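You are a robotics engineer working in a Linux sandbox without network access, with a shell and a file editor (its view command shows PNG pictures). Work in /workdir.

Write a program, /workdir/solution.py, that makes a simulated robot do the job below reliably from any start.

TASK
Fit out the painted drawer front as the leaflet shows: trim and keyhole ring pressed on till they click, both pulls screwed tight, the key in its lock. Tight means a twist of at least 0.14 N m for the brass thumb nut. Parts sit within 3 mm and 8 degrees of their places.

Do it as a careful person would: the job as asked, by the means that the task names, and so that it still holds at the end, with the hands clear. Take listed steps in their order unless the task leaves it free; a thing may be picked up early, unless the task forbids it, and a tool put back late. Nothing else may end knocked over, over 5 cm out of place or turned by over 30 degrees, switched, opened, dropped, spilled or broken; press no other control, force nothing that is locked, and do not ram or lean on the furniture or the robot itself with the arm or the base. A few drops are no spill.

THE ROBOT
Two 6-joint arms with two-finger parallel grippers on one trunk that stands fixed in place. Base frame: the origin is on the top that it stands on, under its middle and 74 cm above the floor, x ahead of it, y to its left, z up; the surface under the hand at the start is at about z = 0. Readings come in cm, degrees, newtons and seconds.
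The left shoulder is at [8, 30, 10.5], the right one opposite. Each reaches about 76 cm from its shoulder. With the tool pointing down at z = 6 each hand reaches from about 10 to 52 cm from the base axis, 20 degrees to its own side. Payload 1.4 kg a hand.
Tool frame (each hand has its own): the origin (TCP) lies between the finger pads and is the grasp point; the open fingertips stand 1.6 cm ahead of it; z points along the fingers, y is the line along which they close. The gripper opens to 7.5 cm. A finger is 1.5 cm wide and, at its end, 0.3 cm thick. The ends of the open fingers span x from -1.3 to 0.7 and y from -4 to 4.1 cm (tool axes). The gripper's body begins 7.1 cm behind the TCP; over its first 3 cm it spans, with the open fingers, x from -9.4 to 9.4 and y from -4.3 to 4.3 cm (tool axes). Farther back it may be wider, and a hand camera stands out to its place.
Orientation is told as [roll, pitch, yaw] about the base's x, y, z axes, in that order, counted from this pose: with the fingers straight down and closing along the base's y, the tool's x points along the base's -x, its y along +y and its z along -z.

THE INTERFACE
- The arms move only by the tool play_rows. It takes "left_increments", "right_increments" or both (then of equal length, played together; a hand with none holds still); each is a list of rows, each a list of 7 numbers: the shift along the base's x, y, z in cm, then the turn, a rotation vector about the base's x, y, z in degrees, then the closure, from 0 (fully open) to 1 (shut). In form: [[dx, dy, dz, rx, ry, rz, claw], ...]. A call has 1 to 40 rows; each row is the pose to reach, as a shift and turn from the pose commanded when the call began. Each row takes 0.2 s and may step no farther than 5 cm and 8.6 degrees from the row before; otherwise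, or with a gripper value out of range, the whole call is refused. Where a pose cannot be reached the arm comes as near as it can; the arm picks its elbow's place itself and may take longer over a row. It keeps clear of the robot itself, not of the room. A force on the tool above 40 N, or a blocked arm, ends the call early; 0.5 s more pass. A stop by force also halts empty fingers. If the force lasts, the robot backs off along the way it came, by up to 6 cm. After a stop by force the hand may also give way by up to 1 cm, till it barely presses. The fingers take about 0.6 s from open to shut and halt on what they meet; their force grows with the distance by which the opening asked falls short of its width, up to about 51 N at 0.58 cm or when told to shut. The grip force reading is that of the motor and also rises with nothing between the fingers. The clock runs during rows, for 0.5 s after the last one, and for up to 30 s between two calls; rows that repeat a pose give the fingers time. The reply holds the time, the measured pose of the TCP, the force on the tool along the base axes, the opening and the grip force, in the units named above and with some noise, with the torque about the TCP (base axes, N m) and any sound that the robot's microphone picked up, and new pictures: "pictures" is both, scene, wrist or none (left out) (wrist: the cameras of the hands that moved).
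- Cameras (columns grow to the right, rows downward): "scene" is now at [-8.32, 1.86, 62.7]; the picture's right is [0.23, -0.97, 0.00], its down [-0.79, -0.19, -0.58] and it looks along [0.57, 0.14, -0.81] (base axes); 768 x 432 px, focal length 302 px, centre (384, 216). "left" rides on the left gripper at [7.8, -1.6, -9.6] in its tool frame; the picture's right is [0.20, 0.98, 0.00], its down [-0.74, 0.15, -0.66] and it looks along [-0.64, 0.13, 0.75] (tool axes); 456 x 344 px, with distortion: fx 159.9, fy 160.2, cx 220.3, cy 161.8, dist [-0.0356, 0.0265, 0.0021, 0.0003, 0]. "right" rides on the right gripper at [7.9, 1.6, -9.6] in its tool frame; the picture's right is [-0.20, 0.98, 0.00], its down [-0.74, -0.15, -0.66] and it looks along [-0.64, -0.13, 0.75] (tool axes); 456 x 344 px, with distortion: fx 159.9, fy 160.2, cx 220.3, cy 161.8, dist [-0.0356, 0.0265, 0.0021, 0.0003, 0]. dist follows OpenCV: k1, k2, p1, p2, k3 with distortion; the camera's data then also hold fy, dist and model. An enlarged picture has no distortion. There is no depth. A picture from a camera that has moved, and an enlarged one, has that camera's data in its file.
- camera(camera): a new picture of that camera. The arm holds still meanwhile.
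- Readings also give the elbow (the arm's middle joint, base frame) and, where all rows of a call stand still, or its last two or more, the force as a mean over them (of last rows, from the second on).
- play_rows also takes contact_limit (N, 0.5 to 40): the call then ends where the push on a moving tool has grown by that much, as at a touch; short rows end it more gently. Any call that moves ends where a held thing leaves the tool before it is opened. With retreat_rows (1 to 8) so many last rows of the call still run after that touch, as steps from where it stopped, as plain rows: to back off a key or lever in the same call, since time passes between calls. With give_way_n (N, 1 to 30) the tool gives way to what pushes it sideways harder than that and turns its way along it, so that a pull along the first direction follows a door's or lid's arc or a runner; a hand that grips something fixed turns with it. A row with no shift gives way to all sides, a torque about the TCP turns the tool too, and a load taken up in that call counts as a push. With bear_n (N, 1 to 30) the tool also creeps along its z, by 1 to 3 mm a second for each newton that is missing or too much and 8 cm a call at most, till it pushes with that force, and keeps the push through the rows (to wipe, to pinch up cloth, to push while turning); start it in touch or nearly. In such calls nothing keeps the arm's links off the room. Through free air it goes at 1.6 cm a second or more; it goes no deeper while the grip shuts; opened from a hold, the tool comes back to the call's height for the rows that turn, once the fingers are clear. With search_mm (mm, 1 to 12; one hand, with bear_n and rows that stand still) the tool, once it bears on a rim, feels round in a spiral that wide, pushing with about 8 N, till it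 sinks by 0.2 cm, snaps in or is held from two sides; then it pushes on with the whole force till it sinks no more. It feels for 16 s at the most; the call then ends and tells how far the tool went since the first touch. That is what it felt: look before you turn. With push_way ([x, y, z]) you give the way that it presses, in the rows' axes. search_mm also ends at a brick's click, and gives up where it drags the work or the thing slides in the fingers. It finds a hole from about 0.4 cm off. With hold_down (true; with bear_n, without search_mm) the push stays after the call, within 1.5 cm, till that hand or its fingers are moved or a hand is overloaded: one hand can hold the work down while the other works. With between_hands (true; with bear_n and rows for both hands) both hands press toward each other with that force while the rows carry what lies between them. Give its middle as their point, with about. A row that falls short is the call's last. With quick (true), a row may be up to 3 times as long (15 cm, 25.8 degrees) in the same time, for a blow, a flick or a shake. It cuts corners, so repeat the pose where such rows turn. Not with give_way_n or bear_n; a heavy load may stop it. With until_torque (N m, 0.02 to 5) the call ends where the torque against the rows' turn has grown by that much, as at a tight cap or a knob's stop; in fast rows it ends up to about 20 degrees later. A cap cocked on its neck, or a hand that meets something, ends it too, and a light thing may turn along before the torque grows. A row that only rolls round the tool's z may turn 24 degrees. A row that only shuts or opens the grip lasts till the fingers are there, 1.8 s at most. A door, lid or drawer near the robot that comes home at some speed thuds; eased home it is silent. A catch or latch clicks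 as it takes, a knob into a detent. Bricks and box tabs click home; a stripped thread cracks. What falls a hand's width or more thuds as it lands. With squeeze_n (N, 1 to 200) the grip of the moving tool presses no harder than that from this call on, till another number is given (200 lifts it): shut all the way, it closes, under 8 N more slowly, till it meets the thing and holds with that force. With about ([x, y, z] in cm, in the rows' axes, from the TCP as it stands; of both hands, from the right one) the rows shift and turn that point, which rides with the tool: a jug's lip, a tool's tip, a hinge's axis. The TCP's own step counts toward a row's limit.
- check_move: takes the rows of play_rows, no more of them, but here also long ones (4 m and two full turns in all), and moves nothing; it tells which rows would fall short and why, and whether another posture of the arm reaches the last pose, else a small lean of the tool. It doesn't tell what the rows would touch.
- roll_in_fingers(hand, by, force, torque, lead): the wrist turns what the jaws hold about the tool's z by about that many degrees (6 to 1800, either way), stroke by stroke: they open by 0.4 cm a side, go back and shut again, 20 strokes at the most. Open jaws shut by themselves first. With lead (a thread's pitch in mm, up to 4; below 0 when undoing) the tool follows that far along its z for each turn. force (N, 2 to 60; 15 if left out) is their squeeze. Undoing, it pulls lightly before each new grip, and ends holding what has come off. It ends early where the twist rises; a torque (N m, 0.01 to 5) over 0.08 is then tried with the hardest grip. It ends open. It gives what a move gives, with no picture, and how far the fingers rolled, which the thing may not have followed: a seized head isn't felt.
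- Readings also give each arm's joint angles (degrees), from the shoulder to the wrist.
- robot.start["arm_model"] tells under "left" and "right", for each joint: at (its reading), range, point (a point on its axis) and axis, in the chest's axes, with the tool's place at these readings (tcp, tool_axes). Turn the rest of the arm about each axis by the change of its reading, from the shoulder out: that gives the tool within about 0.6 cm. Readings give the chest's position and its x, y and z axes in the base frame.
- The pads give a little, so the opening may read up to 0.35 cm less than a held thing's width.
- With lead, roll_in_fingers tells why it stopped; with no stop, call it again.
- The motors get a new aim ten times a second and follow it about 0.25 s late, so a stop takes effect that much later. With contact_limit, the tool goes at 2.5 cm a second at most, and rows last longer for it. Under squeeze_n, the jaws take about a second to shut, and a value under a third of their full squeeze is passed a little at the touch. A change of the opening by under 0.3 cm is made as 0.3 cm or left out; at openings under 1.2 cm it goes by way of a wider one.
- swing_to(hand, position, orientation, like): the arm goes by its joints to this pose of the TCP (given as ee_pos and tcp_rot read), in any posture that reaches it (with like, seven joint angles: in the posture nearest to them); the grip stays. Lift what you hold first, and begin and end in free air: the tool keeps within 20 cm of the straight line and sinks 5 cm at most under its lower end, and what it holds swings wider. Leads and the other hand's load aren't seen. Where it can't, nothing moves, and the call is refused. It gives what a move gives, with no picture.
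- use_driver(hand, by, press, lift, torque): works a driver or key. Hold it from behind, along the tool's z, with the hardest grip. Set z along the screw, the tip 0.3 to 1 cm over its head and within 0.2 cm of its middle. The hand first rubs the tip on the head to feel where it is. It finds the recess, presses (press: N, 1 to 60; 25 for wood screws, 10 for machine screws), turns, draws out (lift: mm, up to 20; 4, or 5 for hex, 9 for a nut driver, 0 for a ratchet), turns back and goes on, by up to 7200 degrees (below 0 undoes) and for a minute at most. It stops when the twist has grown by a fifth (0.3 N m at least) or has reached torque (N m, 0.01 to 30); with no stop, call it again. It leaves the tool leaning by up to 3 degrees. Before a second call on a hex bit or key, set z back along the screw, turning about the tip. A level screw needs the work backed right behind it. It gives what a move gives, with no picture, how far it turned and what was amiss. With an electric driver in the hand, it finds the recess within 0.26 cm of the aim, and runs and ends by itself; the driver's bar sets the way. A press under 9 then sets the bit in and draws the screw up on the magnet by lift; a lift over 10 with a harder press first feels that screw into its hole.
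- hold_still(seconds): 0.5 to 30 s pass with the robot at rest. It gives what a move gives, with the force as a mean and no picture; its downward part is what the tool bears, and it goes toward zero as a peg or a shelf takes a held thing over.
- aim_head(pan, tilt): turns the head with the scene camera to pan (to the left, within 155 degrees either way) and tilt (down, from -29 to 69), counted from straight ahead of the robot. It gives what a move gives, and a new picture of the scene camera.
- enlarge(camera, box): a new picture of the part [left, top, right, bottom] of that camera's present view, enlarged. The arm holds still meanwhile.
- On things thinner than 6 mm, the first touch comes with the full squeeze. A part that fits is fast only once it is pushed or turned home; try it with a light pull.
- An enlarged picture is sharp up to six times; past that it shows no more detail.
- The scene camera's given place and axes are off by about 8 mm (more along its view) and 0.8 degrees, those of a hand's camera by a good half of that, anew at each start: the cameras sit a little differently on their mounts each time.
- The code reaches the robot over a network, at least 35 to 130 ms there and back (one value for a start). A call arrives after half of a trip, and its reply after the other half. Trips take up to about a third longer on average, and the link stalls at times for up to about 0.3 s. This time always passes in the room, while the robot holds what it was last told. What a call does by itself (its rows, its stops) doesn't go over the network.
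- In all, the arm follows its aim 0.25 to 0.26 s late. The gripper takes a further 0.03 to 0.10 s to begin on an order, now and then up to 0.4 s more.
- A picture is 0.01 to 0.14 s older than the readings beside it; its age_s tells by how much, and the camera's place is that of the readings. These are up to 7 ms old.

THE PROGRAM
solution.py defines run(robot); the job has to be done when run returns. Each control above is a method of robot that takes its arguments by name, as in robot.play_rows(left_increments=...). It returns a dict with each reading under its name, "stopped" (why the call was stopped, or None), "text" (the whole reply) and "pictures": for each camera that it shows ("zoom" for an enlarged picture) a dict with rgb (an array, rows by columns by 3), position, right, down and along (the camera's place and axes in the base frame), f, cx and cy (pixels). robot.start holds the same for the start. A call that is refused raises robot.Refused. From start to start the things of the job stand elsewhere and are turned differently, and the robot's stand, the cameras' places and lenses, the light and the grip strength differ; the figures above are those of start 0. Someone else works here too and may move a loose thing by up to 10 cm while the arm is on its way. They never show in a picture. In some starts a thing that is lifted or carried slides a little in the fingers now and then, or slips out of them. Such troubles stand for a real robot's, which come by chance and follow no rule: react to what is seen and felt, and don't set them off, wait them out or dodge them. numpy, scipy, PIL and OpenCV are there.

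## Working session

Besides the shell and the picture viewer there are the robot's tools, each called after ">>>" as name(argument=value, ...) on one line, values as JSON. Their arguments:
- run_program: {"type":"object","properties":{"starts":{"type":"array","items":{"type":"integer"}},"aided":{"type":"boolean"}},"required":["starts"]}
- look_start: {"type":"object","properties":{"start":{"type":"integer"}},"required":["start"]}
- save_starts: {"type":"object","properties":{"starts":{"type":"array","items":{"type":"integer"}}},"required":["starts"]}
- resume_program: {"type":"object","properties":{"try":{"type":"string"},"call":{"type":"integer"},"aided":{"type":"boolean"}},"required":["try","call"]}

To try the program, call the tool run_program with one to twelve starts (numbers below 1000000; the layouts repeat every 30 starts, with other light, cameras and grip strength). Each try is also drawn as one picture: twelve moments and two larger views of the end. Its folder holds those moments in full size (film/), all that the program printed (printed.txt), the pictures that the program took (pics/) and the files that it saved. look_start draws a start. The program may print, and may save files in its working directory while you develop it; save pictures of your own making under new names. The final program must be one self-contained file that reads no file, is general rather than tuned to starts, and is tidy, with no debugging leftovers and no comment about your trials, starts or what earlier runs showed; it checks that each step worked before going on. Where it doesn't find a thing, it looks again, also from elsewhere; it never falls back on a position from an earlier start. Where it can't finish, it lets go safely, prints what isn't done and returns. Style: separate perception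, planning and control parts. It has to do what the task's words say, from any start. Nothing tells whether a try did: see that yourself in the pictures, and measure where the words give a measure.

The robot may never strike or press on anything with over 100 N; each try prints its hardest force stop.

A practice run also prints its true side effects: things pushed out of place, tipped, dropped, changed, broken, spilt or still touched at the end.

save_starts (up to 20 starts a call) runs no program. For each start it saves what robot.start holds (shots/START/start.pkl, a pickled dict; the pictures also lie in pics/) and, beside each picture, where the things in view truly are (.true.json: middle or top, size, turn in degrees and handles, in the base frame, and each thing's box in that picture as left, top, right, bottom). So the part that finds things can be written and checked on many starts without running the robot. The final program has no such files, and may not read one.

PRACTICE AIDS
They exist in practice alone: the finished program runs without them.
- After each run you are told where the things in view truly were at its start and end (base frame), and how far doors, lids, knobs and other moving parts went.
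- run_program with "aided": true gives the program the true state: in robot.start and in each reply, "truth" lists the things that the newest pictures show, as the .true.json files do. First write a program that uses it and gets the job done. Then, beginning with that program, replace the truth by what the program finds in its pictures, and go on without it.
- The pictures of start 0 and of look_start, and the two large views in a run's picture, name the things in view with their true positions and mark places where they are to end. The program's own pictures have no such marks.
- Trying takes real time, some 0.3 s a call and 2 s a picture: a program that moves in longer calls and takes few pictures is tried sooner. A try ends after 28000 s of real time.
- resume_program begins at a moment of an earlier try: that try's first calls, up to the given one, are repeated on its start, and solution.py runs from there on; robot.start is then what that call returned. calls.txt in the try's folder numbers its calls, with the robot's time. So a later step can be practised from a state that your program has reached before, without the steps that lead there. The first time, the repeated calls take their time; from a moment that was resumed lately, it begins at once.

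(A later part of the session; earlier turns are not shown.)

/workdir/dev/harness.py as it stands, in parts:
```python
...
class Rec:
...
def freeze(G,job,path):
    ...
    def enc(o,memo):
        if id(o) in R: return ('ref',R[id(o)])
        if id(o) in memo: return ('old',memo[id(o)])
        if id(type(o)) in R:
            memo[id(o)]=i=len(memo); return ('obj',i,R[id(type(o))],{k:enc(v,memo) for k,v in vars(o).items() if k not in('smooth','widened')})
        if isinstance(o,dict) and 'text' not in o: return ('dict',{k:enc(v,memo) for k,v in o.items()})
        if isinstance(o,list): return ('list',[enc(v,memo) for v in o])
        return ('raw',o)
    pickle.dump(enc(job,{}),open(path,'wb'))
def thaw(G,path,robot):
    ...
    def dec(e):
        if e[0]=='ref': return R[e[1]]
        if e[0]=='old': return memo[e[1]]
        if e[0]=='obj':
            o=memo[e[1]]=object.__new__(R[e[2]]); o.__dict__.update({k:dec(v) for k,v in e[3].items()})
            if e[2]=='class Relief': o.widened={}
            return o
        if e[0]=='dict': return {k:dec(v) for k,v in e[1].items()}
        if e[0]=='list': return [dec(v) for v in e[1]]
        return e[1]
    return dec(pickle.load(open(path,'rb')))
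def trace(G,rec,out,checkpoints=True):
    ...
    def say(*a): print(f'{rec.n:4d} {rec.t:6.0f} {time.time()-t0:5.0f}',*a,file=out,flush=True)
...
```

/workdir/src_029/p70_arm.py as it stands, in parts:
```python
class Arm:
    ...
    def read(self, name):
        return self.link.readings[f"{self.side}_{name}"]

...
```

>>> run_program(starts=[67,68,69,70,71,72,73,74,75,76,77], aided=true)

```text
start 67: the program ran to its end; ended at 217 s after 214 calls; force stops 0; side effects: none; picture: runs/029_start67/film.png
truly, at the start (base frame, cm): brass back plate middle [22.0, 46.5, 2.9], turned -90.0 degrees; brass bail pull middle [28.1, 45.5, 2.2], turned -90.0 degrees; brass back plate middle [22.0, -22.5, 2.9], turned -90.0 degrees; brass bail pull middle [28.1, -21.5, 2.2], turned -90.0 degrees; drawer key middle [49.5, -26.5, 4.3], turned -90.0 degrees; long moulding middle [43.8, 12.0, 2.1], turned -90.0 degrees; short moulding middle [40.0, 41.0, 2.1], turned -90.0 degrees; left carved leaf middle [36.9, 52.0, 2.0], turned 52.0 degrees; corner rosette middle [45.1, 36.2, 2.1], turned 95.0 degrees; corner rosette middle [50.2, 44.7, 2.1], turned -69.0 degrees; brass thumb nut middle [53.9, 38.8, 1.1], turned -93.0 degrees; brass thumb nut middle [44.5, 51.0, 2.6], turned 90.0 degrees; long moulding middle [48.6, 12.0, 2.1], turned -90.0 degrees; short moulding middle [40.0, -17.0, 2.1], turned -90.0 degrees; right carved leaf middle [37.3, -26.5, 2.0], turned -90.0 degrees; corner rosette middle [48.5, -13.0, 2.1], turned -90.0 degrees
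truly, at the end (base frame, cm): brass back plate middle [22.0, 46.5, 2.9], turned -90.0 degrees; brass bail pull middle [28.1, 45.5, 2.2], turned -90.0 degrees; brass back plate middle [22.0, -22.5, 2.9], turned -90.0 degrees; brass bail pull middle [28.1, -21.5, 2.2], turned -90.0 degrees; drawer key middle [49.5, -26.5, 4.3], turned -90.0 degrees; long moulding middle [36.3, 12.0, 4.1], turned -90.0 degrees; short moulding middle [29.2, 34.1, 4.1], turned -89.0 degrees; left carved leaf middle [36.9, 52.0, 2.0], turned 52.0 degrees; corner rosette middle [45.1, 36.2, 2.1], turned 95.0 degrees; corner rosette middle [50.2, 44.7, 2.1], turned -69.0 degrees; brass thumb nut middle [53.9, 38.8, 1.1], turned -93.0 degrees; brass thumb nut middle [44.5, 51.0, 2.6], turned 90.0 degrees; long moulding middle [22.1, 12.0, 4.1], turned -90.0 degrees; short moulding middle [29.2, -10.1, 4.1], turned -90.0 degrees; right carved leaf middle [37.3, -26.5, 2.0], turned -90.0 degrees; corner rosette middle [48.5, -13.0, 2.1], turned -90.0 degrees
left: 
setbacks 2 t 216 calls 214 cpu 30 rss 230

start 68: the program ran to its end; ended at 799 s after 749 calls; force stops 0; side effects: none; picture: runs/029_start68/film.png
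truly, at the start (base frame, cm): brass back plate middle [22.0, 36.5, 2.9], turned -90.0 degrees; brass bail pull middle [28.1, 35.5, 2.2], turned -90.0 degrees; brass back plate middle [22.0, -32.5, 2.9], turned -90.0 degrees; brass bail pull middle [28.1, -31.5, 2.2], turned -90.0 degrees; drawer key middle [49.5, -36.5, 4.3], turned -90.0 degrees; long moulding middle [43.8, 2.0, 2.1], turned -90.0 degrees; short moulding middle [40.0, 31.0, 2.1], turned -90.0 degrees; left carved leaf middle [37.3, 40.5, 2.0], turned -90.0 degrees; corner rosette middle [48.5, 27.0, 2.1], turned -90.0 degrees; corner rosette middle [49.3, 33.5, 2.1], turned -90.0 degrees; brass thumb nut middle [50.2, 45.3, 1.2], turned 27.0 degrees; long moulding middle [48.6, 2.0, 2.1], turned -90.0 degrees; short moulding middle [40.0, -27.0, 2.1], turned -90.0 degrees; right carved leaf middle [37.3, -36.5, 2.0], turned -90.0 degrees; corner rosette middle [48.5, -23.0, 2.1], turned -90.0 degrees; corner rosette middle [49.3, -29.5, 2.1], turned -90.0 degrees
truly, at the end (base frame, cm): brass back plate middle [22.0, 36.5, 2.9], turned -90.0 degrees; brass bail pull middle [28.1, 35.5, 2.2], turned -90.0 degrees; brass back plate middle [22.0, -32.5, 2.9], turned -90.0 degrees; brass bail pull middle [28.1, -31.5, 2.2], turned -90.0 degrees; drawer key middle [49.5, -36.5, 4.3], turned -90.0 degrees; long moulding middle [36.3, 2.0, 4.1], turned -90.0 degrees; short moulding middle [29.2, 24.1, 4.1], turned -90.0 degrees; left carved leaf middle [37.3, 40.5, 2.0], turned -90.0 degrees; corner rosette middle [48.5, 27.0, 2.1], turned -90.0 degrees; corner rosette middle [49.3, 33.5, 2.1], turned -90.0 degrees; brass thumb nut middle [50.2, 45.3, 1.2], turned 27.0 degrees; long moulding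 middle [21.0, -6.1, 4.1], turned -95.0 degrees; short moulding middle [29.2, -20.1, 4.1], turned -90.0 degrees; right carved leaf middle [37.3, -36.5, 2.0], turned -90.0 degrees; corner rosette middle [48.5, -23.0, 2.1], turned -90.0 degrees; corner rosette middle [49.3, -29.5, 2.1], turned -90.0 degrees
left: L
setbacks 10 t 799 calls 749 cpu 185 rss 223

start 69: the program ran to its end; ended at 324 s after 321 calls; force stops 0; side effects: none; picture: runs/029_start69/film.png
truly, at the start (base frame, cm): brass back plate middle [17.0, 41.5, 2.9], turned -90.0 degrees; brass bail pull middle [23.1, 40.5, 2.2], turned -90.0 degrees; brass back plate middle [17.0, -27.5, 2.9], turned -90.0 degrees; brass bail pull middle [23.1, -26.5, 2.2], turned -90.0 degrees; drawer key middle [44.5, -31.5, 4.3], turned -90.0 degrees; long moulding middle [38.8, 7.0, 2.1], turned -90.0 degrees; short moulding middle [35.0, 36.0, 2.1], turned -90.0 degrees; left carved leaf middle [32.3, 45.5, 2.0], turned -90.0 degrees; corner rosette middle [43.5, 32.0, 2.1], turned -90.0 degrees; corner rosette middle [39.0, 41.1, 2.1], turned 91.0 degrees; brass thumb nut middle [44.3, 50.2, 1.2], turned -65.0 degrees; brass thumb nut middle [39.5, 46.0, 2.6], turned 90.0 degrees; long moulding middle [43.6, 7.0, 2.1], turned -90.0 degrees; short moulding middle [35.0, -22.0, 2.1], turned -90.0 degrees; right carved leaf middle [30.7, -31.9, 2.0], turned 169.0 degrees; corner rosette middle [43.5, -18.0, 2.1], turned -90.0 degrees
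truly, at the end (base frame, cm): brass back plate middle [17.0, 41.5, 2.9], turned -90.0 degrees; brass bail pull middle [23.1, 40.5, 2.2], turned -90.0 degrees; brass back plate middle [17.0, -27.5, 2.9], turned -90.0 degrees; brass bail pull middle [23.1, -26.5, 2.2], turned -90.0 degrees; drawer key middle [44.5, -31.5, 4.3], turned -90.0 degrees; long moulding middle [38.8, 7.0, 2.1], turned -90.0 degrees; short moulding middle [24.2, 29.1, 4.1], turned -90.0 degrees; left carved leaf middle [32.3, 45.5, 2.0], turned -90.0 degrees; corner rosette middle [17.1, 29.1, 4.1], turned -136.0 degrees; corner rosette middle [31.3, 29.1, 4.1], turned 45.0 degrees; brass thumb nut middle [44.3, 50.2, 1.2], turned -65.0 degrees; brass thumb nut middle [39.5, 46.0, 2.6], turned 90.0 degrees; long moulding middle [43.6, 7.0, 2.1], turned -90.0 degrees; short moulding middle [24.2, -15.1, 4.1], turned -90.0 degrees; right carved leaf middle [30.7, -31.9, 2.0], turned 169.0 degrees; corner rosette middle [31.3, -15.1, 4.1], turned -45.0 degrees
left: 
setbacks 4 t 324 calls 321 cpu 47 rss 208

start 70: the program ran to its end; ended at 223 s after 217 calls; force stops 0; side effects: none; picture: runs/029_start70/film.png
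truly, at the start (base frame, cm): brass back plate middle [17.0, 46.5, 2.9], turned -90.0 degrees; brass bail pull middle [23.1, 45.5, 2.2], turned -90.0 degrees; brass back plate middle [17.0, -22.5, 2.9], turned -90.0 degrees; brass bail pull middle [23.1, -21.5, 2.2], turned -90.0 degrees; drawer key middle [44.5, -26.5, 4.3], turned -90.0 degrees; long moulding middle [38.8, 12.0, 2.1], turned -90.0 degrees; short moulding middle [35.0, 41.0, 2.1], turned -90.0 degrees; left carved leaf middle [32.3, 50.5, 2.0], turned -90.0 degrees; corner rosette middle [43.5, 37.0, 2.1], turned -90.0 degrees; corner rosette middle [45.4, 45.0, 2.1], turned 175.0 degrees; brass thumb nut middle [46.5, 55.4, 1.1], turned 169.0 degrees; brass thumb nut middle [39.1, 46.8, 2.6], turned 57.0 degrees; long moulding middle [43.6, 12.0, 2.1], turned -90.0 degrees; short moulding middle [32.9, -16.3, 2.1], turned 103.0 degrees; right carved leaf middle [32.3, -26.5, 2.0], turned -90.0 degrees; corner rosette middle [43.5, -13.0, 2.1], turned -90.0 degrees
truly, at the end (base frame, cm): brass back plate middle [17.0, 46.5, 2.9], turned -90.0 degrees; brass bail pull middle [23.1, 45.5, 2.2], turned -90.0 degrees; brass back plate middle [17.0, -22.5, 2.9], turned -90.0 degrees; brass bail pull middle [23.1, -21.5, 2.2], turned -90.0 degrees; drawer key middle [44.5, -26.5, 4.3], turned -90.0 degrees; long moulding middle [38.8, 12.0, 2.1], turned -90.0 degrees; short moulding middle [35.0, 41.0, 2.1], turned -90.0 degrees; left carved leaf middle [24.7, 16.4, 4.1], turned -90.0 degrees; corner rosette middle [43.5, 37.0, 2.1], turned -90.0 degrees; corner rosette middle [45.4, 45.0, 2.1], turned 175.0 degrees; brass thumb nut middle [46.5, 55.4, 1.1], turned 169.0 degrees; brass thumb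 nut middle [39.1, 46.8, 2.6], turned 57.0 degrees; long moulding middle [43.6, 12.0, 2.1], turned -90.0 degrees; short moulding middle [32.9, -16.3, 2.1], turned 103.0 degrees; right carved leaf middle [24.7, 7.6, 4.1], turned -90.0 degrees; corner rosette middle [43.5, -13.0, 2.1], turned -90.0 degrees
kdir/dev/harness.py", line 75, in g
    b=before(*a,**k) if before else None
      ~~~~~~^^^^^^^^
  File "/workdir/dev/harness.py", line 117, in begin
    if checkpoints: freeze(G,job,f'job_{rec.n}.pkl')
                    ~~~~~~^^^^^^^^^^^^^^^^^^^^^^^^^^
  File "/workdir/dev/harness.py", line 51, in freeze
    pickle.dump(enc(job,{}),open(path,'wb'))
    ~~~~~~~~~~~^^^^^^^^^^^^^^^^^^^^^^^^^^^^^
_pickle.PicklingError: Can't pickle <class '<run_path>.View'>: import of module '<run_path>' failed

setbacks 0 t 223 calls 217 cpu 38 rss 210

start 71: the program ran to its end; ended at 128 s after 126 calls; force stops 0; side effects: none; picture: runs/029_start71/film.png
truly, at the start (base frame, cm): brass back plate middle [22.0, 51.5, 2.9], turned -90.0 degrees; brass bail pull middle [28.1, 50.5, 2.2], turned -90.0 degrees; brass back plate middle [22.0, -17.5, 2.9], turned -90.0 degrees; brass bail pull middle [28.1, -16.5, 2.2], turned -90.0 degrees; drawer key middle [49.5, -21.5, 4.3], turned -90.0 degrees; long moulding middle [43.8, 17.0, 2.1], turned -90.0 degrees; short moulding middle [40.0, 46.0, 2.1], turned -90.0 degrees; left carved leaf middle [37.3, 55.5, 2.0], turned -90.0 degrees; corner rosette middle [56.1, 42.8, 0.7], turned 139.0 degrees; corner rosette middle [49.3, 48.5, 2.1], turned -90.0 degrees; brass thumb nut middle [56.8, 60.1, 0.9], turned -91.0 degrees; brass thumb nut middle [44.3, 60.3, 1.2], turned -10.0 degrees; long moulding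 middle [48.6, 17.0, 2.1], turned -90.0 degrees; short moulding middle [38.9, -11.8, 2.1], turned 67.0 degrees; right carved leaf middle [36.8, -22.9, 2.0], turned 153.0 degrees; corner rosette middle [48.0, -6.6, 2.1], turned 125.0 degrees
truly, at the end (base frame, cm): brass back plate middle [22.0, 51.5, 2.9], turned -90.0 degrees; brass bail pull middle [28.1, 50.5, 2.2], turned -90.0 degrees; brass back plate middle [22.0, -17.5, 2.9], turned -90.0 degrees; brass bail pull middle [28.1, -16.5, 2.2], turned -90.0 degrees; drawer key middle [49.5, -21.5, 4.3], turned -90.0 degrees; long moulding middle [43.8, 17.0, 2.1], turned -90.0 degrees; short moulding middle [40.0, 46.0, 2.1], turned -90.0 degrees; left carved leaf middle [29.7, 21.4, 4.1], turned -90.0 degrees; corner rosette middle [56.1, 42.8, 0.7], turned 139.0 degrees; corner rosette middle [49.3, 48.5, 2.1], turned -90.0 degrees; brass thumb nut middle [56.8, 60.1, 0.9], turned -91.0 degrees; brass thumb nut middle [44.3, 60.3, 1.2], turned -10.0 degrees; long moulding middle [48.6, 17.0, 2.1], turned -90.0 degrees; short moulding middle [38.9, -11.8, 2.1], turned 67.0 degrees; right carved leaf middle [29.7, 12.6, 4.1], turned -90.0 degrees; corner rosette middle [48.0, -6.6, 2.1], turned 125.0 degrees
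kdir/dev/harness.py", line 75, in g
    b=before(*a,**k) if before else None
      ~~~~~~^^^^^^^^
  File "/workdir/dev/harness.py", line 117, in begin
    if checkpoints: freeze(G,job,f'job_{rec.n}.pkl')
                    ~~~~~~^^^^^^^^^^^^^^^^^^^^^^^^^^
  File "/workdir/dev/harness.py", line 51, in freeze
    pickle.dump(enc(job,{}),open(path,'wb'))
    ~~~~~~~~~~~^^^^^^^^^^^^^^^^^^^^^^^^^^^^^
_pickle.PicklingError: Can't pickle <class '<run_path>.View'>: import of module '<run_path>' failed

setbacks 0 t 128 calls 126 cpu 26 rss 214

start 72: the program ran to its end; ended at 23 s after 16 calls; force stops 0; side effects: none; picture: runs/029_start72/film.png
truly, at the start (base frame, cm): brass back plate middle [22.0, 36.5, 2.9], turned -90.0 degrees; brass bail pull middle [28.1, 35.5, 2.2], turned -90.0 degrees; brass back plate middle [22.0, -32.5, 2.9], turned -90.0 degrees; brass bail pull middle [28.1, -31.5, 2.2], turned -90.0 degrees; drawer key middle [49.5, -36.5, 4.3], turned -90.0 degrees; long moulding middle [43.8, 2.0, 2.1], turned -90.0 degrees; short moulding middle [40.0, 31.0, 2.1], turned -90.0 degrees; left carved leaf middle [37.3, 40.5, 2.0], turned -90.0 degrees; corner rosette middle [48.5, 27.0, 2.1], turned -90.0 degrees; corner rosette middle [49.3, 33.5, 2.1], turned -90.0 degrees; brass thumb nut middle [31.0, 49.4, 1.0], turned -166.0 degrees; brass thumb nut middle [44.5, 41.0, 2.6], turned 90.0 degrees; long moulding middle [48.6, 2.0, 2.1], turned -90.0 degrees; short moulding middle [17.0, -27.4, 0.7], turned 177.0 degrees; right carved leaf middle [37.3, -36.5, 2.0], turned -90.0 degrees; corner rosette middle [44.1, -25.7, 2.1], turned 102.0 degrees
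truly, at the end (base frame, cm): brass back plate middle [22.0, 36.5, 2.9], turned -90.0 degrees; brass bail pull middle [28.1, 35.5, 2.2], turned -90.0 degrees; brass back plate middle [22.0, -32.5, 2.9], turned -90.0 degrees; brass bail pull middle [28.1, -31.5, 2.2], turned -90.0 degrees; drawer key middle [49.5, -36.5, 4.3], turned -90.0 degrees; long moulding middle [43.8, 2.0, 2.1], turned -90.0 degrees; short moulding middle [40.0, 31.0, 2.1], turned -90.0 degrees; left carved leaf middle [37.3, 40.5, 2.0], turned -90.0 degrees; corner rosette middle [48.5, 27.0, 2.1], turned -90.0 degrees; corner rosette middle [49.3, 33.5, 2.1], turned -90.0 degrees; brass thumb nut middle [31.0, 49.4, 1.0], turned -166.0 degrees; brass thumb nut middle [44.5, 41.0, 2.6], turned 90.0 degrees; long moulding middle [48.6, 2.0, 2.1], turned -90.0 degrees; short moulding middle [17.0, -27.4, 0.7], turned 177.0 degrees; right carved leaf middle [37.3, -36.5, 2.0], turned -90.0 degrees; corner rosette middle [44.1, -25.7, 2.1], turned 102.0 degrees
kdir/dev/harness.py", line 75, in g
    b=before(*a,**k) if before else None
      ~~~~~~^^^^^^^^
  File "/workdir/dev/harness.py", line 117, in begin
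    if checkpoints: freeze(G,job,f'job_{rec.n}.pkl')
                    ~~~~~~^^^^^^^^^^^^^^^^^^^^^^^^^^
  File "/workdir/dev/harness.py", line 51, in freeze
    pickle.dump(enc(job,{}),open(path,'wb'))
    ~~~~~~~~~~~^^^^^^^^^^^^^^^^^^^^^^^^^^^^^
_pickle.PicklingError: Can't pickle <class '<run_path>.View'>: import of module '<run_path>' failed

setbacks 0 t 21 calls 16 cpu 14 rss 211

start 73: the program ran to its end; ended at 101 s after 95 calls; force stops 0; side effects: none; picture: runs/029_start73/film.png
truly, at the start (base frame, cm): brass back plate middle [22.0, 46.5, 2.9], turned -90.0 degrees; brass bail pull middle [28.1, 45.5, 2.2], turned -90.0 degrees; brass back plate middle [22.0, -22.5, 2.9], turned -90.0 degrees; brass bail pull middle [28.1, -21.5, 2.2], turned -90.0 degrees; drawer key middle [49.5, -26.5, 4.3], turned -90.0 degrees; long moulding middle [43.8, 12.0, 2.1], turned -90.0 degrees; short moulding middle [40.0, 41.0, 2.1], turned -90.0 degrees; left carved leaf middle [37.3, 50.5, 2.0], turned -90.0 degrees; corner rosette middle [48.5, 37.0, 2.1], turned -90.0 degrees; corner rosette middle [49.3, 43.5, 2.1], turned -90.0 degrees; brass thumb nut middle [44.5, 45.5, 2.6], turned 90.0 degrees; brass thumb nut middle [30.2, 57.0, 0.9], turned 16.0 degrees; long moulding middle [48.6, 12.0, 2.1], turned -90.0 degrees; short moulding middle [40.0, -17.0, 2.1], turned -90.0 degrees; right carved leaf middle [37.3, -26.5, 2.0], turned -90.0 degrees; corner rosette middle [50.3, -14.4, 2.1], turned -39.0 degrees
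truly, at the end (base frame, cm): brass back plate middle [22.0, 46.5, 2.9], turned -90.0 degrees; brass bail pull middle [28.1, 45.5, 2.2], turned -90.0 degrees; brass back plate middle [22.0, -22.5, 2.9], turned -90.0 degrees; brass bail pull middle [28.1, -21.5, 2.2], turned -90.0 degrees; drawer key middle [49.5, -26.5, 4.3], turned -90.0 degrees; long moulding middle [43.8, 12.0, 2.1], turned -90.0 degrees; short moulding middle [40.0, 41.0, 2.1], turned -90.0 degrees; left carved leaf middle [29.7, 16.4, 4.1], turned -90.0 degrees; corner rosette middle [48.5, 37.0, 2.1], turned -90.0 degrees; corner rosette middle [49.3, 43.5, 2.1], turned -90.0 degrees; brass thumb nut middle [44.5, 45.5, 2.6], turned 90.0 degrees; brass thumb nut middle [30.2, 57.0, 0.9], turned 16.0 degrees; long moulding middle [48.6, 12.0, 2.1], turned -90.0 degrees; short moulding middle [40.0, -17.0, 2.1], turned -90.0 degrees; right carved leaf middle [29.7, 7.5, 4.1], turned -90.0 degrees; corner rosette middle [50.3, -14.4, 2.1], turned -39.0 degrees
kdir/dev/harness.py", line 75, in g
    b=before(*a,**k) if before else None
      ~~~~~~^^^^^^^^
  File "/workdir/dev/harness.py", line 117, in begin
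    if checkpoints: freeze(G,job,f'job_{rec.n}.pkl')
                    ~~~~~~^^^^^^^^^^^^^^^^^^^^^^^^^^
  File "/workdir/dev/harness.py", line 51, in freeze
    pickle.dump(enc(job,{}),open(path,'wb'))
    ~~~~~~~~~~~^^^^^^^^^^^^^^^^^^^^^^^^^^^^^
_pickle.PicklingError: Can't pickle <class '<run_path>.View'>: import of module '<run_path>' failed

setbacks 0 t 100 calls 95 cpu 18 rss 208

start 74: the program ran to its end; ended at 122 s after 125 calls; force stops 0; side effects: none; picture: runs/029_start74/film.png
truly, at the start (base frame, cm): brass back plate middle [22.0, 36.5, 2.9], turned -90.0 degrees; brass bail pull middle [28.1, 35.5, 2.2], turned -90.0 degrees; brass back plate middle [22.0, -32.5, 2.9], turned -90.0 degrees; brass bail pull middle [28.1, -31.5, 2.2], turned -90.0 degrees; drawer key middle [49.5, -36.5, 4.3], turned -90.0 degrees; long moulding middle [43.8, 2.0, 2.1], turned -90.0 degrees; short moulding middle [46.7, 33.8, 2.1], turned 67.0 degrees; left carved leaf middle [37.3, 40.5, 2.0], turned -90.0 degrees; corner rosette middle [48.5, 27.0, 2.1], turned -90.0 degrees; corner rosette middle [28.8, 43.7, 2.1], turned -113.0 degrees; brass thumb nut middle [47.8, 46.7, 1.1], turned 1.0 degrees; long moulding middle [48.6, 2.0, 2.1], turned -90.0 degrees; short moulding middle [37.8, -30.0, 2.1], turned -114.0 degrees; right carved leaf middle [37.3, -36.5, 2.0], turned -90.0 degrees; corner rosette middle [45.8, -22.1, 2.1], turned 159.0 degrees; corner rosette middle [52.6, -30.0, 1.5], turned 164.0 degrees
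truly, at the end (base frame, cm): brass back plate middle [22.0, 36.5, 2.9], turned -90.0 degrees; brass bail pull middle [28.1, 35.5, 2.2], turned -90.0 degrees; brass back plate middle [22.0, -32.5, 2.9], turned -90.0 degrees; brass bail pull middle [28.1, -31.5, 2.2], turned -90.0 degrees; drawer key middle [49.5, -36.5, 4.3], turned -90.0 degrees; long moulding middle [43.8, 2.0, 2.1], turned -90.0 degrees; short moulding middle [46.7, 33.8, 2.1], turned 67.0 degrees; left carved leaf middle [29.7, 6.4, 4.1], turned -90.0 degrees; corner rosette middle [48.5, 27.0, 2.1], turned -90.0 degrees; corner rosette middle [28.8, 43.7, 2.1], turned -113.0 degrees; brass thumb nut middle [17.2, 41.9, 1.2], turned -164.0 degrees; brass thumb nut middle [47.8, 46.7, 1.1], turned 1.0 degrees; long moulding middle [48.6, 2.0, 2.1], turned -90.0 degrees; short moulding middle [37.8, -30.0, 2.1], turned -114.0 degrees; right carved leaf middle [29.7, -2.4, 4.1], turned -90.0 degrees; corner rosette middle [45.8, -22.1, 2.1], turned 159.0 degrees
kdir/dev/harness.py", line 75, in g
    b=before(*a,**k) if before else None
      ~~~~~~^^^^^^^^
  File "/workdir/dev/harness.py", line 117, in begin
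    if checkpoints: freeze(G,job,f'job_{rec.n}.pkl')
                    ~~~~~~^^^^^^^^^^^^^^^^^^^^^^^^^^
  File "/workdir/dev/harness.py", line 51, in freeze
    pickle.dump(enc(job,{}),open(path,'wb'))
    ~~~~~~~~~~~^^^^^^^^^^^^^^^^^^^^^^^^^^^^^
_pickle.PicklingError: Can't pickle <class '<run_path>.View'>: import of module '<run_path>' failed

setbacks 0 t 121 calls 125 cpu 21 rss 214

start 75: the program ran to its end; ended at 19 s after 12 calls; force stops 0; side effects: none; picture: runs/029_start75/film.png
truly, at the start (base frame, cm): brass back plate middle [22.0, 36.5, 2.9], turned -90.0 degrees; brass bail pull middle [28.1, 35.5, 2.2], turned -90.0 degrees; brass back plate middle [22.0, -32.5, 2.9], turned -90.0 degrees; brass bail pull middle [28.1, -31.5, 2.2], turned -90.0 degrees; drawer key middle [49.5, -36.5, 4.3], turned -90.0 degrees; long moulding middle [43.8, 2.0, 2.1], turned -90.0 degrees; short moulding middle [40.0, 31.0, 2.1], turned -90.0 degrees; left carved leaf middle [37.3, 40.5, 2.0], turned -90.0 degrees; corner rosette middle [49.5, 44.9, 1.6], turned -109.0 degrees; corner rosette middle [42.3, 25.8, 2.1], turned 154.0 degrees; brass thumb nut middle [44.5, 35.5, 2.6], turned 90.0 degrees; brass thumb nut middle [48.5, 28.2, 2.6], turned 27.0 degrees; long moulding middle [48.6, 2.0, 2.1], turned -90.0 degrees; short moulding middle [14.7, -14.6, 0.7], turned 177.0 degrees; right carved leaf middle [35.4, -37.0, 2.0], turned -170.0 degrees; corner rosette middle [48.5, -23.0, 2.1], turned -90.0 degrees
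truly, at the end (base frame, cm): brass back plate middle [22.0, 36.5, 2.9], turned -90.0 degrees; brass bail pull middle [28.1, 35.5, 2.2], turned -90.0 degrees; brass back plate middle [22.0, -32.5, 2.9], turned -90.0 degrees; brass bail pull middle [28.1, -31.5, 2.2], turned -90.0 degrees; drawer key middle [49.5, -36.5, 4.3], turned -90.0 degrees; long moulding middle [43.8, 2.0, 2.1], turned -90.0 degrees; short moulding middle [40.0, 31.0, 2.1], turned -90.0 degrees; left carved leaf middle [37.3, 40.5, 2.0], turned -90.0 degrees; corner rosette middle [49.5, 44.9, 1.6], turned -109.0 degrees; corner rosette middle [42.3, 25.8, 2.1], turned 154.0 degrees; brass thumb nut middle [44.5, 35.5, 2.6], turned 90.0 degrees; brass thumb nut middle [48.5, 28.2, 2.6], turned 27.0 degrees; long moulding middle [48.6, 2.0, 2.1], turned -90.0 degrees; short moulding middle [14.7, -14.6, 0.7], turned 177.0 degrees; right carved leaf middle [35.4, -37.0, 2.0], turned -170.0 degrees; corner rosette middle [48.5, -23.0, 2.1], turned -90.0 degrees
kdir/dev/harness.py", line 75, in g
    b=before(*a,**k) if before else None
      ~~~~~~^^^^^^^^
  File "/workdir/dev/harness.py", line 117, in begin
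    if checkpoints: freeze(G,job,f'job_{rec.n}.pkl')
                    ~~~~~~^^^^^^^^^^^^^^^^^^^^^^^^^^
  File "/workdir/dev/harness.py", line 51, in freeze
    pickle.dump(enc(job,{}),open(path,'wb'))
    ~~~~~~~~~~~^^^^^^^^^^^^^^^^^^^^^^^^^^^^^
_pickle.PicklingError: Can't pickle <class '<run_path>.View'>: import of module '<run_path>' failed

setbacks 0 t 19 calls 12 cpu 12 rss 206

start 76: the program ran to its end; ended at 345 s after 345 calls; force stops 0; side effects: none; picture: runs/029_start76/film.png
truly, at the start (base frame, cm): brass back plate middle [22.0, 46.5, 2.9], turned -90.0 degrees; brass bail pull middle [28.1, 45.5, 2.2], turned -90.0 degrees; brass back plate middle [22.0, -22.5, 2.9], turned -90.0 degrees; brass bail pull middle [28.1, -21.5, 2.2], turned -90.0 degrees; drawer key middle [49.5, -26.5, 4.3], turned -90.0 degrees; long moulding middle [43.8, 12.0, 2.1], turned -90.0 degrees; short moulding middle [40.0, 41.0, 2.1], turned -90.0 degrees; left carved leaf middle [36.7, 48.5, 2.0], turned -131.0 degrees; corner rosette middle [44.6, 36.1, 2.1], turned -70.0 degrees; corner rosette middle [52.4, 54.2, 1.6], turned 95.0 degrees; brass thumb nut middle [44.5, 45.5, 2.6], turned 90.0 degrees; brass thumb nut middle [28.3, 57.5, 0.9], turned -134.0 degrees; long moulding middle [48.6, 12.0, 2.1], turned -90.0 degrees; short moulding middle [40.0, -17.0, 2.1], turned -90.0 degrees; right carved leaf middle [37.3, -26.5, 2.0], turned -90.0 degrees; corner rosette middle [50.1, -31.0, 1.6], turned 56.0 degrees
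truly, at the end (base frame, cm): brass back plate middle [22.0, 46.5, 2.9], turned -90.0 degrees; brass bail pull middle [28.3, 48.4, 2.1], turned -99.0 degrees; brass back plate middle [22.0, -22.5, 2.9], turned -90.0 degrees; brass bail pull middle [28.1, -21.5, 2.2], turned -90.0 degrees; drawer key middle [49.5, -26.5, 4.3], turned -90.0 degrees; long moulding middle [22.1, 12.0, 4.1], turned -90.0 degrees; short moulding middle [29.2, 34.1, 4.1], turned -90.0 degrees; left carved leaf middle [36.7, 48.5, 2.0], turned -131.0 degrees; corner rosette middle [44.6, 36.1, 2.1], turned -70.0 degrees; corner rosette middle [52.4, 54.3, 1.6], turned 95.0 degrees; brass thumb nut middle [44.5, 45.5, 2.6], turned 90.0 degrees; brass thumb nut middle [28.3, 57.5, 0.9], turned -134.0 degrees; long moulding middle [36.3, 12.0, 4.1], turned -90.0 degrees; short moulding middle [29.2, -10.1, 4.1], turned -90.0 degrees; right carved leaf middle [37.3, -26.5, 2.0], turned -90.0 degrees; corner rosette middle [50.1, -31.0, 1.6], turned 56.0 degrees
kdir/dev/harness.py", line 75, in g
    b=before(*a,**k) if before else None
      ~~~~~~^^^^^^^^
  File "/workdir/dev/harness.py", line 117, in begin
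    if checkpoints: freeze(G,job,f'job_{rec.n}.pkl')
                    ~~~~~~^^^^^^^^^^^^^^^^^^^^^^^^^^
  File "/workdir/dev/harness.py", line 51, in freeze
    pickle.dump(enc(job,{}),open(path,'wb'))
    ~~~~~~~~~~~^^^^^^^^^^^^^^^^^^^^^^^^^^^^^
_pickle.PicklingError: Can't pickle <class '<run_path>.View'>: import of module '<run_path>' failed

setbacks 3 t 344 calls 345 cpu 52 rss 225

start 77: the program ran to its end; ended at 376 s after 433 calls; force stops 0; side effects: none; picture: runs/029_start77/film.png
truly, at the start (base frame, cm): brass back plate middle [22.0, 56.5, 2.9], turned -90.0 degrees; brass bail pull middle [28.1, 55.5, 2.2], turned -90.0 degrees; brass back plate middle [22.0, -12.5, 2.9], turned -90.0 degrees; brass bail pull middle [28.1, -11.5, 2.2], turned -90.0 degrees; drawer key middle [49.5, -16.5, 4.3], turned -90.0 degrees; long moulding middle [43.8, 22.0, 2.1], turned -90.0 degrees; short moulding middle [40.0, 51.0, 2.1], turned -90.0 degrees; left carved leaf middle [37.3, 60.5, 2.0], turned -90.0 degrees; corner rosette middle [50.6, 48.3, 2.1], turned 171.0 degrees; corner rosette middle [50.9, 54.0, 2.1], turned -75.0 degrees; brass thumb nut middle [51.7, 66.5, 1.1], turned -180.0 degrees; brass thumb nut middle [40.4, 55.3, 2.6], turned 68.0 degrees; long moulding middle [49.5, 23.9, 2.1], turned 96.0 degrees; short moulding middle [12.5, -8.1, 0.7], turned 94.0 degrees; right carved leaf middle [37.3, -16.5, 2.0], turned -90.0 degrees; corner rosette middle [48.5, -3.0, 2.1], turned -90.0 degrees
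truly, at the end (base frame, cm): brass back plate middle [22.0, 56.5, 2.9], turned -90.0 degrees; brass bail pull middle [28.1, 55.5, 2.2], turned -90.0 degrees; brass back plate middle [22.0, -12.5, 2.9], turned -90.0 degrees; brass bail pull middle [28.1, -11.5, 2.2], turned -90.0 degrees; drawer key middle [49.5, -16.5, 4.3], turned -90.0 degrees; long moulding middle [22.1, 22.0, 4.1], turned -90.0 degrees; short moulding middle [40.0, 51.0, 2.1], turned -90.0 degrees; left carved leaf middle [29.8, 26.4, 4.1], turned -90.0 degrees; corner rosette middle [50.6, 48.3, 2.1], turned 171.0 degrees; corner rosette middle [50.9, 54.0, 2.1], turned -75.0 degrees; brass thumb nut middle [51.7, 66.5, 1.1], turned -180.0 degrees; brass thumb nut middle [40.4, 55.3, 2.6], turned 68.0 degrees; long moulding middle [36.3, 22.0, 4.1], turned 90.0 degrees; short moulding middle [12.5, -8.1, 0.7], turned 94.0 degrees; right carved leaf middle [29.8, 17.6, 4.1], turned -90.0 degrees; corner rosette middle [48.5, -3.0, 2.1], turned -90.0 degrees
kdir/dev/harness.py", line 75, in g
    b=before(*a,**k) if before else None
      ~~~~~~^^^^^^^^
  File "/workdir/dev/harness.py", line 117, in begin
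    if checkpoints: freeze(G,job,f'job_{rec.n}.pkl')
                    ~~~~~~^^^^^^^^^^^^^^^^^^^^^^^^^^
  File "/workdir/dev/harness.py", line 51, in freeze
    pickle.dump(enc(job,{}),open(path,'wb'))
    ~~~~~~~~~~~^^^^^^^^^^^^^^^^^^^^^^^^^^^^^
_pickle.PicklingError: Can't pickle <class '<run_path>.View'>: import of module '<run_path>' failed

setbacks 5 t 375 calls 433 cpu 61 rss 233
```

```bash
cd /workdir && python3 - <<'E'
p='dev/harness.py'; s=open(p).read()
s=s.replace("""        if isinstance(o,list): return ('list',[enc(v,memo) for v in o])
""","""        if isinstance(o,list): return ('list',[enc(v,memo) for v in o])
        if type(o) is tuple: return ('tuple',[enc(v,memo) for v in o])
""")
s=s.replace("""        if e[0]=='list': return [dec(v) for v in e[1]]
""","""        if e[0]=='list': return [dec(v) for v in e[1]]
        if e[0]=='tuple': return tuple(dec(v) for v in e[1])
""")
s=s.replace("""        if checkpoints: freeze(G,job,f'job_{rec.n}.pkl')
""","""        if checkpoints:
            try: freeze(G,job,f'job_{rec.n}.pkl')
            except Exception as e: say('no checkpoint',e)
""")
open(p,'w').write(s)
E
cat dev/ft.sh; grep -n "class View" -A25 src/p30*.py | head -50; grep -E "=====|DROP|SETBACK|plan |DRAGGED|UNFIN|survey|search_near" runs/029_start68/trace.txt | cut -c1-210 | head -70
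```

```text
#!/bin/bash
# ft.sh run_start from to [width]: short trace of a span of calls
awk -v a=$2 -v b=$3 '{if($1 ~ /^[0-9]+$/) n=$1; if(n>=a && n<=b) print}' /workdir/runs/${1/_/_start}/trace.txt | grep -E "=====|DROP|SETBACK|UNFINISHED|DRAGGED|TAKE OVER|PRESS AGAIN|HEARD [a-z]|plan |measure|set_gap 0.00|press |^       [a-z ]+ \[|${5:-XXX}" | awk '{if($1 ~ /^[0-9]+$/){$2="";$3=""};print}' | sed -E 's/\[ +/[/g; s/ +\]/]/g; s/([^0-9])0\.([0-9])/\1.\2/g; s/([0-9]\.[0-9])[0-9]([] ])/\1\2/g; s/loc\[[^]]*\]//; s/ d \[.*//; s/ F\[.*gap/ gap/; s/ s\[.*//; s/ (left|right) hand\).*//; s/ [0-9.]*s$//; s/  +/ /g; s/(short|long) moulding/\1/g; s/thumb //g; s/keyhole //g; s/stopped in row.*/slip/' | cut -c1-${4:-150}
43:class View:
44-    """A picture without distortion, and the pose of its camera."""
45-
46-    def __init__(self, rgb, focal, centre, pose):
47-        self.rgb, self.focal, self.centre, self.pose = rgb, focal, np.asarray(centre, float), pose
48-        self.size = np.array(rgb.shape[1::-1])
49-
50-    @functools.cached_property
51-    def smooth(self):
52-        return cv2.GaussianBlur(self.rgb.astype(np.float32), (0, 0), 0.7)
53-
54-    def halved(self):
55-        width, height = self.size // 2
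56-        rgb = cv2.resize(self.rgb[:2 * height, :2 * width], (width, height), interpolation=cv2.INTER_AREA)
57-        return View(rgb, self.focal / 2, self.centre / 2, self.pose)
58-
59-    def cropped(self, low, high):
60-        return View(self.rgb[low[1]:high[1], low[0]:high[0]], self.focal, self.centre - low, self.pose)
61-
62-    def window(self, points, margin):
63-        """The corners of the part of the picture that shows the points."""
64-        pixels = self.project(points)
65-        low = np.clip(pixels.min(axis=0) - margin, 0, self.size - 8).astype(int)
66-        return low, np.clip(pixels.max(axis=0) + margin, low + 8, self.size).astype(int)
67-
68-    def pixels(self, in_camera):
   7      6    42 survey: 
   7      6    42 search_near [17. 41. -2.]
  16     25    69 survey: 
  16     25    69 search_near [ 2. 42. -2.]
  22     27    77 survey: 
  22     27    77 search_near [-12.  36.  -2.]
  28     30    88 survey: 
  28     30    88 ===== long moulding cpu 15 rss 192
  28     30    88 plan long moulding [14.64 -0.   -1.98] y180 t0 q0.71 left cost 3.6 take [14.64  0.32 -0.17] y-90 l15 -> seat [7.1 0.  0. ] y180 t0 [7.1  0.32 1.81] y-90 l15 0.1s
  31     37    98 plan long moulding [14.62 -0.01 -1.94] y-180 t1 q0.97 left cost 3.0 take [14.59  0.17 -0.17] y-90 l7 -> seat [7.1 0.  0. ] y180 t0 [7.1  0.19 1.77] y-90 l8 0.1s
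  34     40   104 plan long moulding [14.65  0.02 -1.89] y180 t4 q0.88 left cost 1.7 take [14.54  0.21 -0.13] y-90 l8 -> seat [7.1 0.  0. ] y180 t0 [7.1  0.19 1.77] y-90 l8 0.1s
  71     67   226 ===== long moulding cpu 18 rss 192
  71     67   226 plan long moulding [19.47  0.   -1.99] y-180 t0 q0.71 left cost 4.5 take [19.47  0.45 -0.16] y-90 l22 -> seat [-7.1  0.   0. ] y180 t0 [-7.1   0.45  1.83] y-90 l22 0.1s
  74     71   232 plan long moulding [19.53 -0.05 -1.86] y-180 t1 q0.98 left cost 5.0 take [19.49  0.38 -0.03] y-90 l22 -> seat [-7.1  0.   0. ] y180 t0 [-7.1   0.45  1.83] y-90 l22 0.1s
  77     75   239 plan long moulding [19.4   0.16 -1.63] y-180 t2 q0.90 left cost 3.5 take [19.35  0.58  0.2 ] y-91 l22 -> seat [-7.1  0.   0. ] y180 t0 [-7.1   0.45  1.83] y-90 l22 0.1s
  88     86   265 DROP s long moulding [ 5.34 -3.09  6.39]
  91     91   276 SETBACK the held thing left the tool
  93     93   278 search_near [ 4.82 -2.77  0.  ]
  99     95   288 survey: 
 105    104   307 survey: 
 109    112   319 plan long moulding [ 2.74 -3.34  2.68] y2 t178 q0.71 right cost 198.4 take [ 2.75 -3.39  3.04] y92 l2 -> STOP [-7.56  4.    0.98] y-0 t124 [-7.86  3.95  1.18] y90 l56 1.5s
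 113    115   324 plan long moulding [ 3.54 -3.03  1.74] y2 t179 q0.90 right cost 198.1 take [ 3.53 -3.08  2.1 ] y92 l1 -> STOP [-7.56  4.    0.98] y-0 t124 [-7.86  3.95  1.18] y90 l56 0.9s
 117    118   332 plan long moulding [ 3.6  -3.16  2.03] y2 t176 q0.93 right cost 199.1 take [ 3.58 -3.22  2.39] y92 l4 -> STOP [-7.56  4.    0.98] y-0 t124 [-7.86  3.95  1.18] y90 l56 0.9s
 135    136   389 plan long moulding [-8.21  4.    0.78] y180 t90 q1.00 right cost 107.4 take [-7.54  3.95  1.81] y90 l0 -> STOP [-7.38  4.    0.19] y180 t34 [-7.86  3.95  1.32] y90 l56 0.9s
 138    140   395 SETBACK the long moulding isn't where it was seen
 140    143   397 search_near [ -7.57 -14.96   0.  ]
 146    145   404 survey: 
 147    145   407 plan long moulding [-6.51  3.19  1.47] y-5 t179 q0.55 right cost 198.8 take [-6.5   3.14  1.83] y84 l1 -> STOP [-7.56 -4.    0.98] y-0 t124 [-7.86 -4.05  1.18] y90 l56 1.0s
 150    149   412 SETBACK the long moulding isn't where it was seen
 152    152   414 search_near [ -8.16 -15.84   0.  ]
 158    155   422 survey: 
 164    162   436 survey: 
 165    162   441 plan long moulding [-6.39  3.84  1.39] y-6 t180 q0.70 right cost 198.3 take [-6.4   3.79  1.75] y84 l0 -> STOP [-7.56 -4.    0.98] y-0 t124 [-7.86 -4.05  1.18] y90 l56 1.0s
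 169    170   450 plan long moulding [-6.36  4.25  1.43] y-6 t180 q0.68 right cost 198.3 take [-6.36  4.19  1.79] y84 l0 -> STOP [-7.56 -4.    0.98] y-0 t124 [-7.86 -4.05  1.18] y90 l56 0.9s
 173    177   460 plan long moulding [-6.31  4.23  1.61] y-6 t178 q0.70 right cost 199.0 take [-6.3   4.18  1.97] y84 l2 -> STOP [-7.56 -4.    0.98] y-0 t124 [-7.86 -4.05  1.18] y90 l56 1.0s
 193    204   521 plan long moulding [-8.21 -4.    0.79] y-0 t90 q1.00 left cost 107.4 take [-7.54 -3.95  1.81] y-90 l0 -> STOP [-7.38 -4.    0.19] y180 t34 [-7.86 -3.95  1.32] y-90 l56 1.0s
 196    207   528 SETBACK the long moulding isn't where it was seen
 198    210   530 search_near [-7.06 14.97  0.  ]
 204    212   537 survey: 
 206    218   545 plan long moulding [-6.72 -4.04  1.38] y-9 t154 q0.65 right cost 218.8 take [ -8.24 -11.11   2.12] y84 l27 -> STOP [-7.56 -4.    0.98] y-0 t124 [ -8.21 -11.23   1.42] y96 l56 1.0s
 210    222   553 plan long moulding [-6.26 -1.08  1.44] y-9 t156 q0.68 right cost 219.9 take [-7.76 -8.16  2.2 ] y84 l25 -> STOP [-7.56 -4.    0.98] y-0 t124 [ -8.21 -11.23   1.42] y96 l56 0.8s
 213    226   557 SETBACK the long moulding isn't where it was seen
 215    228   559 search_near [-8.36 -8.52  0.  ]
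 221    230   569 survey: 
 227    239   584 survey: 
 228    239   588 plan long moulding [-6.69 -3.78  1.36] y-10 t161 q0.58 right cost 211.5 take [-6.98 -3.94  2.11] y82 l20 -> STOP [-7.56 -2.    0.98] y-0 t124 [-8.21 -2.23  1.42] y96 l56 0.9s
 232    247   596 plan long moulding [-6.24 -1.07  1.46] y-9 t156 q0.66 right cost 214.3 take [-6.91 -3.22  2.19] y84 l25 -> STOP [-7.56  0.    0.98] y-0 t124 [-8.21 -2.23  1.42] y96 l56 0.9s
 236    259   607 plan long moulding [-6.29 -0.61  1.58] y-11 t149 q0.58 left cost 211.8 take [-7.11 -2.38  2.73] y-104 l23 -> STOP [-4.56  0.    0.98] y-0 t124 [-4.93 -2.22  1.22] y-77 l57 1.0s
 239    265   616 plan long moulding [-6.19 -0.61  1.58] y-9 t149 q0.57 left cost 211.5 take [-6.95 -2.39  2.76] y-102 l23 -> STOP [-4.56  0.    0.98] y-0 t124 [-4.93 -2.22  1.22] y-77 l57 1.1s
 244    271   627 SETBACK the fingers have missed the long moulding
 247    274   632 search_near [-6.75 -2.45  0.  ]
 253    276   641 survey: 
 259    286   655 survey: 
 260    286   660 plan long moulding [-6.83 -3.85  1.32] y-12 t178 q0.71 right cost 199.5 take [-6.85 -3.89  1.68] y78 l2 -> STOP [-7.56 -4.    0.98] y-0 t124 [-7.86 -4.05  1.18] y90 l56 1.2s
 264    295   668 plan long moulding [-6.02 -0.09  1.39] y-11 t179 q0.68 right cost 199.6 take [-6.04 -0.14  1.75] y79 l1 -> STOP [-7.56 -4.    0.98] y-0 t124 [-7.86 -4.05  1.18] y90 l56 1.1s
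 268    299   675 plan long moulding [-6.07 -0.08  1.39] y-11 t179 q0.75 right cost 199.5 take [-6.08 -0.13  1.75] y79 l1 -> STOP [-7.56 -4.    0.98] y-0 t124 [-7.86 -4.05  1.18] y90 l56 1.3s
 287    326   733 plan long moulding [-8.21 -4.    0.79] y-0 t90 q1.00 left cost 107.4 take [-7.54 -3.95  1.81] y-90 l0 -> STOP [-7.38 -4.    0.19] y180 t34 [-7.86 -3.95  1.32] y-90 l56 1.3s
 290    329   739 SETBACK the long moulding isn't where it was seen
 292    332   741 search_near [-7.74 15.92  0.  ]
 298    334   749 survey: 
 304    342   763 survey: 
 305    342   767 plan long moulding [-7.74 -7.27  1.8 ] y-7 t157 q0.57 left cost 207.5 take [-7.87 -7.2   2.13] y-98 l23 -> STOP [-7.56 -4.    0.98] y-0 t124 [-7.86 -3.95  1.18] y-90 l56 1.2s
 309    351   776 plan long moulding [-7.83 -7.48  2.11] y-7 t153 q0.62 left cost 209.0 take [-7.99 -7.44  2.44] y-96 l27 -> STOP [-7.56 -4.    0.98] y-0 t124 [-7.86 -3.95  1.18] y-90 l56 1.2s
 313    356   784 plan long moulding [-8.01 -7.67  2.17] y-6 t151 q0.65 left cost 209.4 take [-8.19 -7.6   2.6 ] y-93 l25 -> STOP [-7.56 -4.    0.98] y-0 t124 [-7.92 -3.81  1.22] y-96 l56 1.3s
 319    366   797 SETBACK the fingers have missed the long moulding
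 322    370   801 search_near [-7.81 -7.57  0.  ]
 328    372   809 survey: 
 334    381   824 survey: 
 339    386   835 survey: 
 340    386   841 plan long moulding [-8.55 -8.5   1.43] y-5 t157 q0.45 left cost 207.7 take [-8.72 -8.57  1.82] y-93 l24 -> STOP [-7.56  4.    0.98] y-0 t124 [-7.9   3.91  1.21] y-84 l56 1.2s
```

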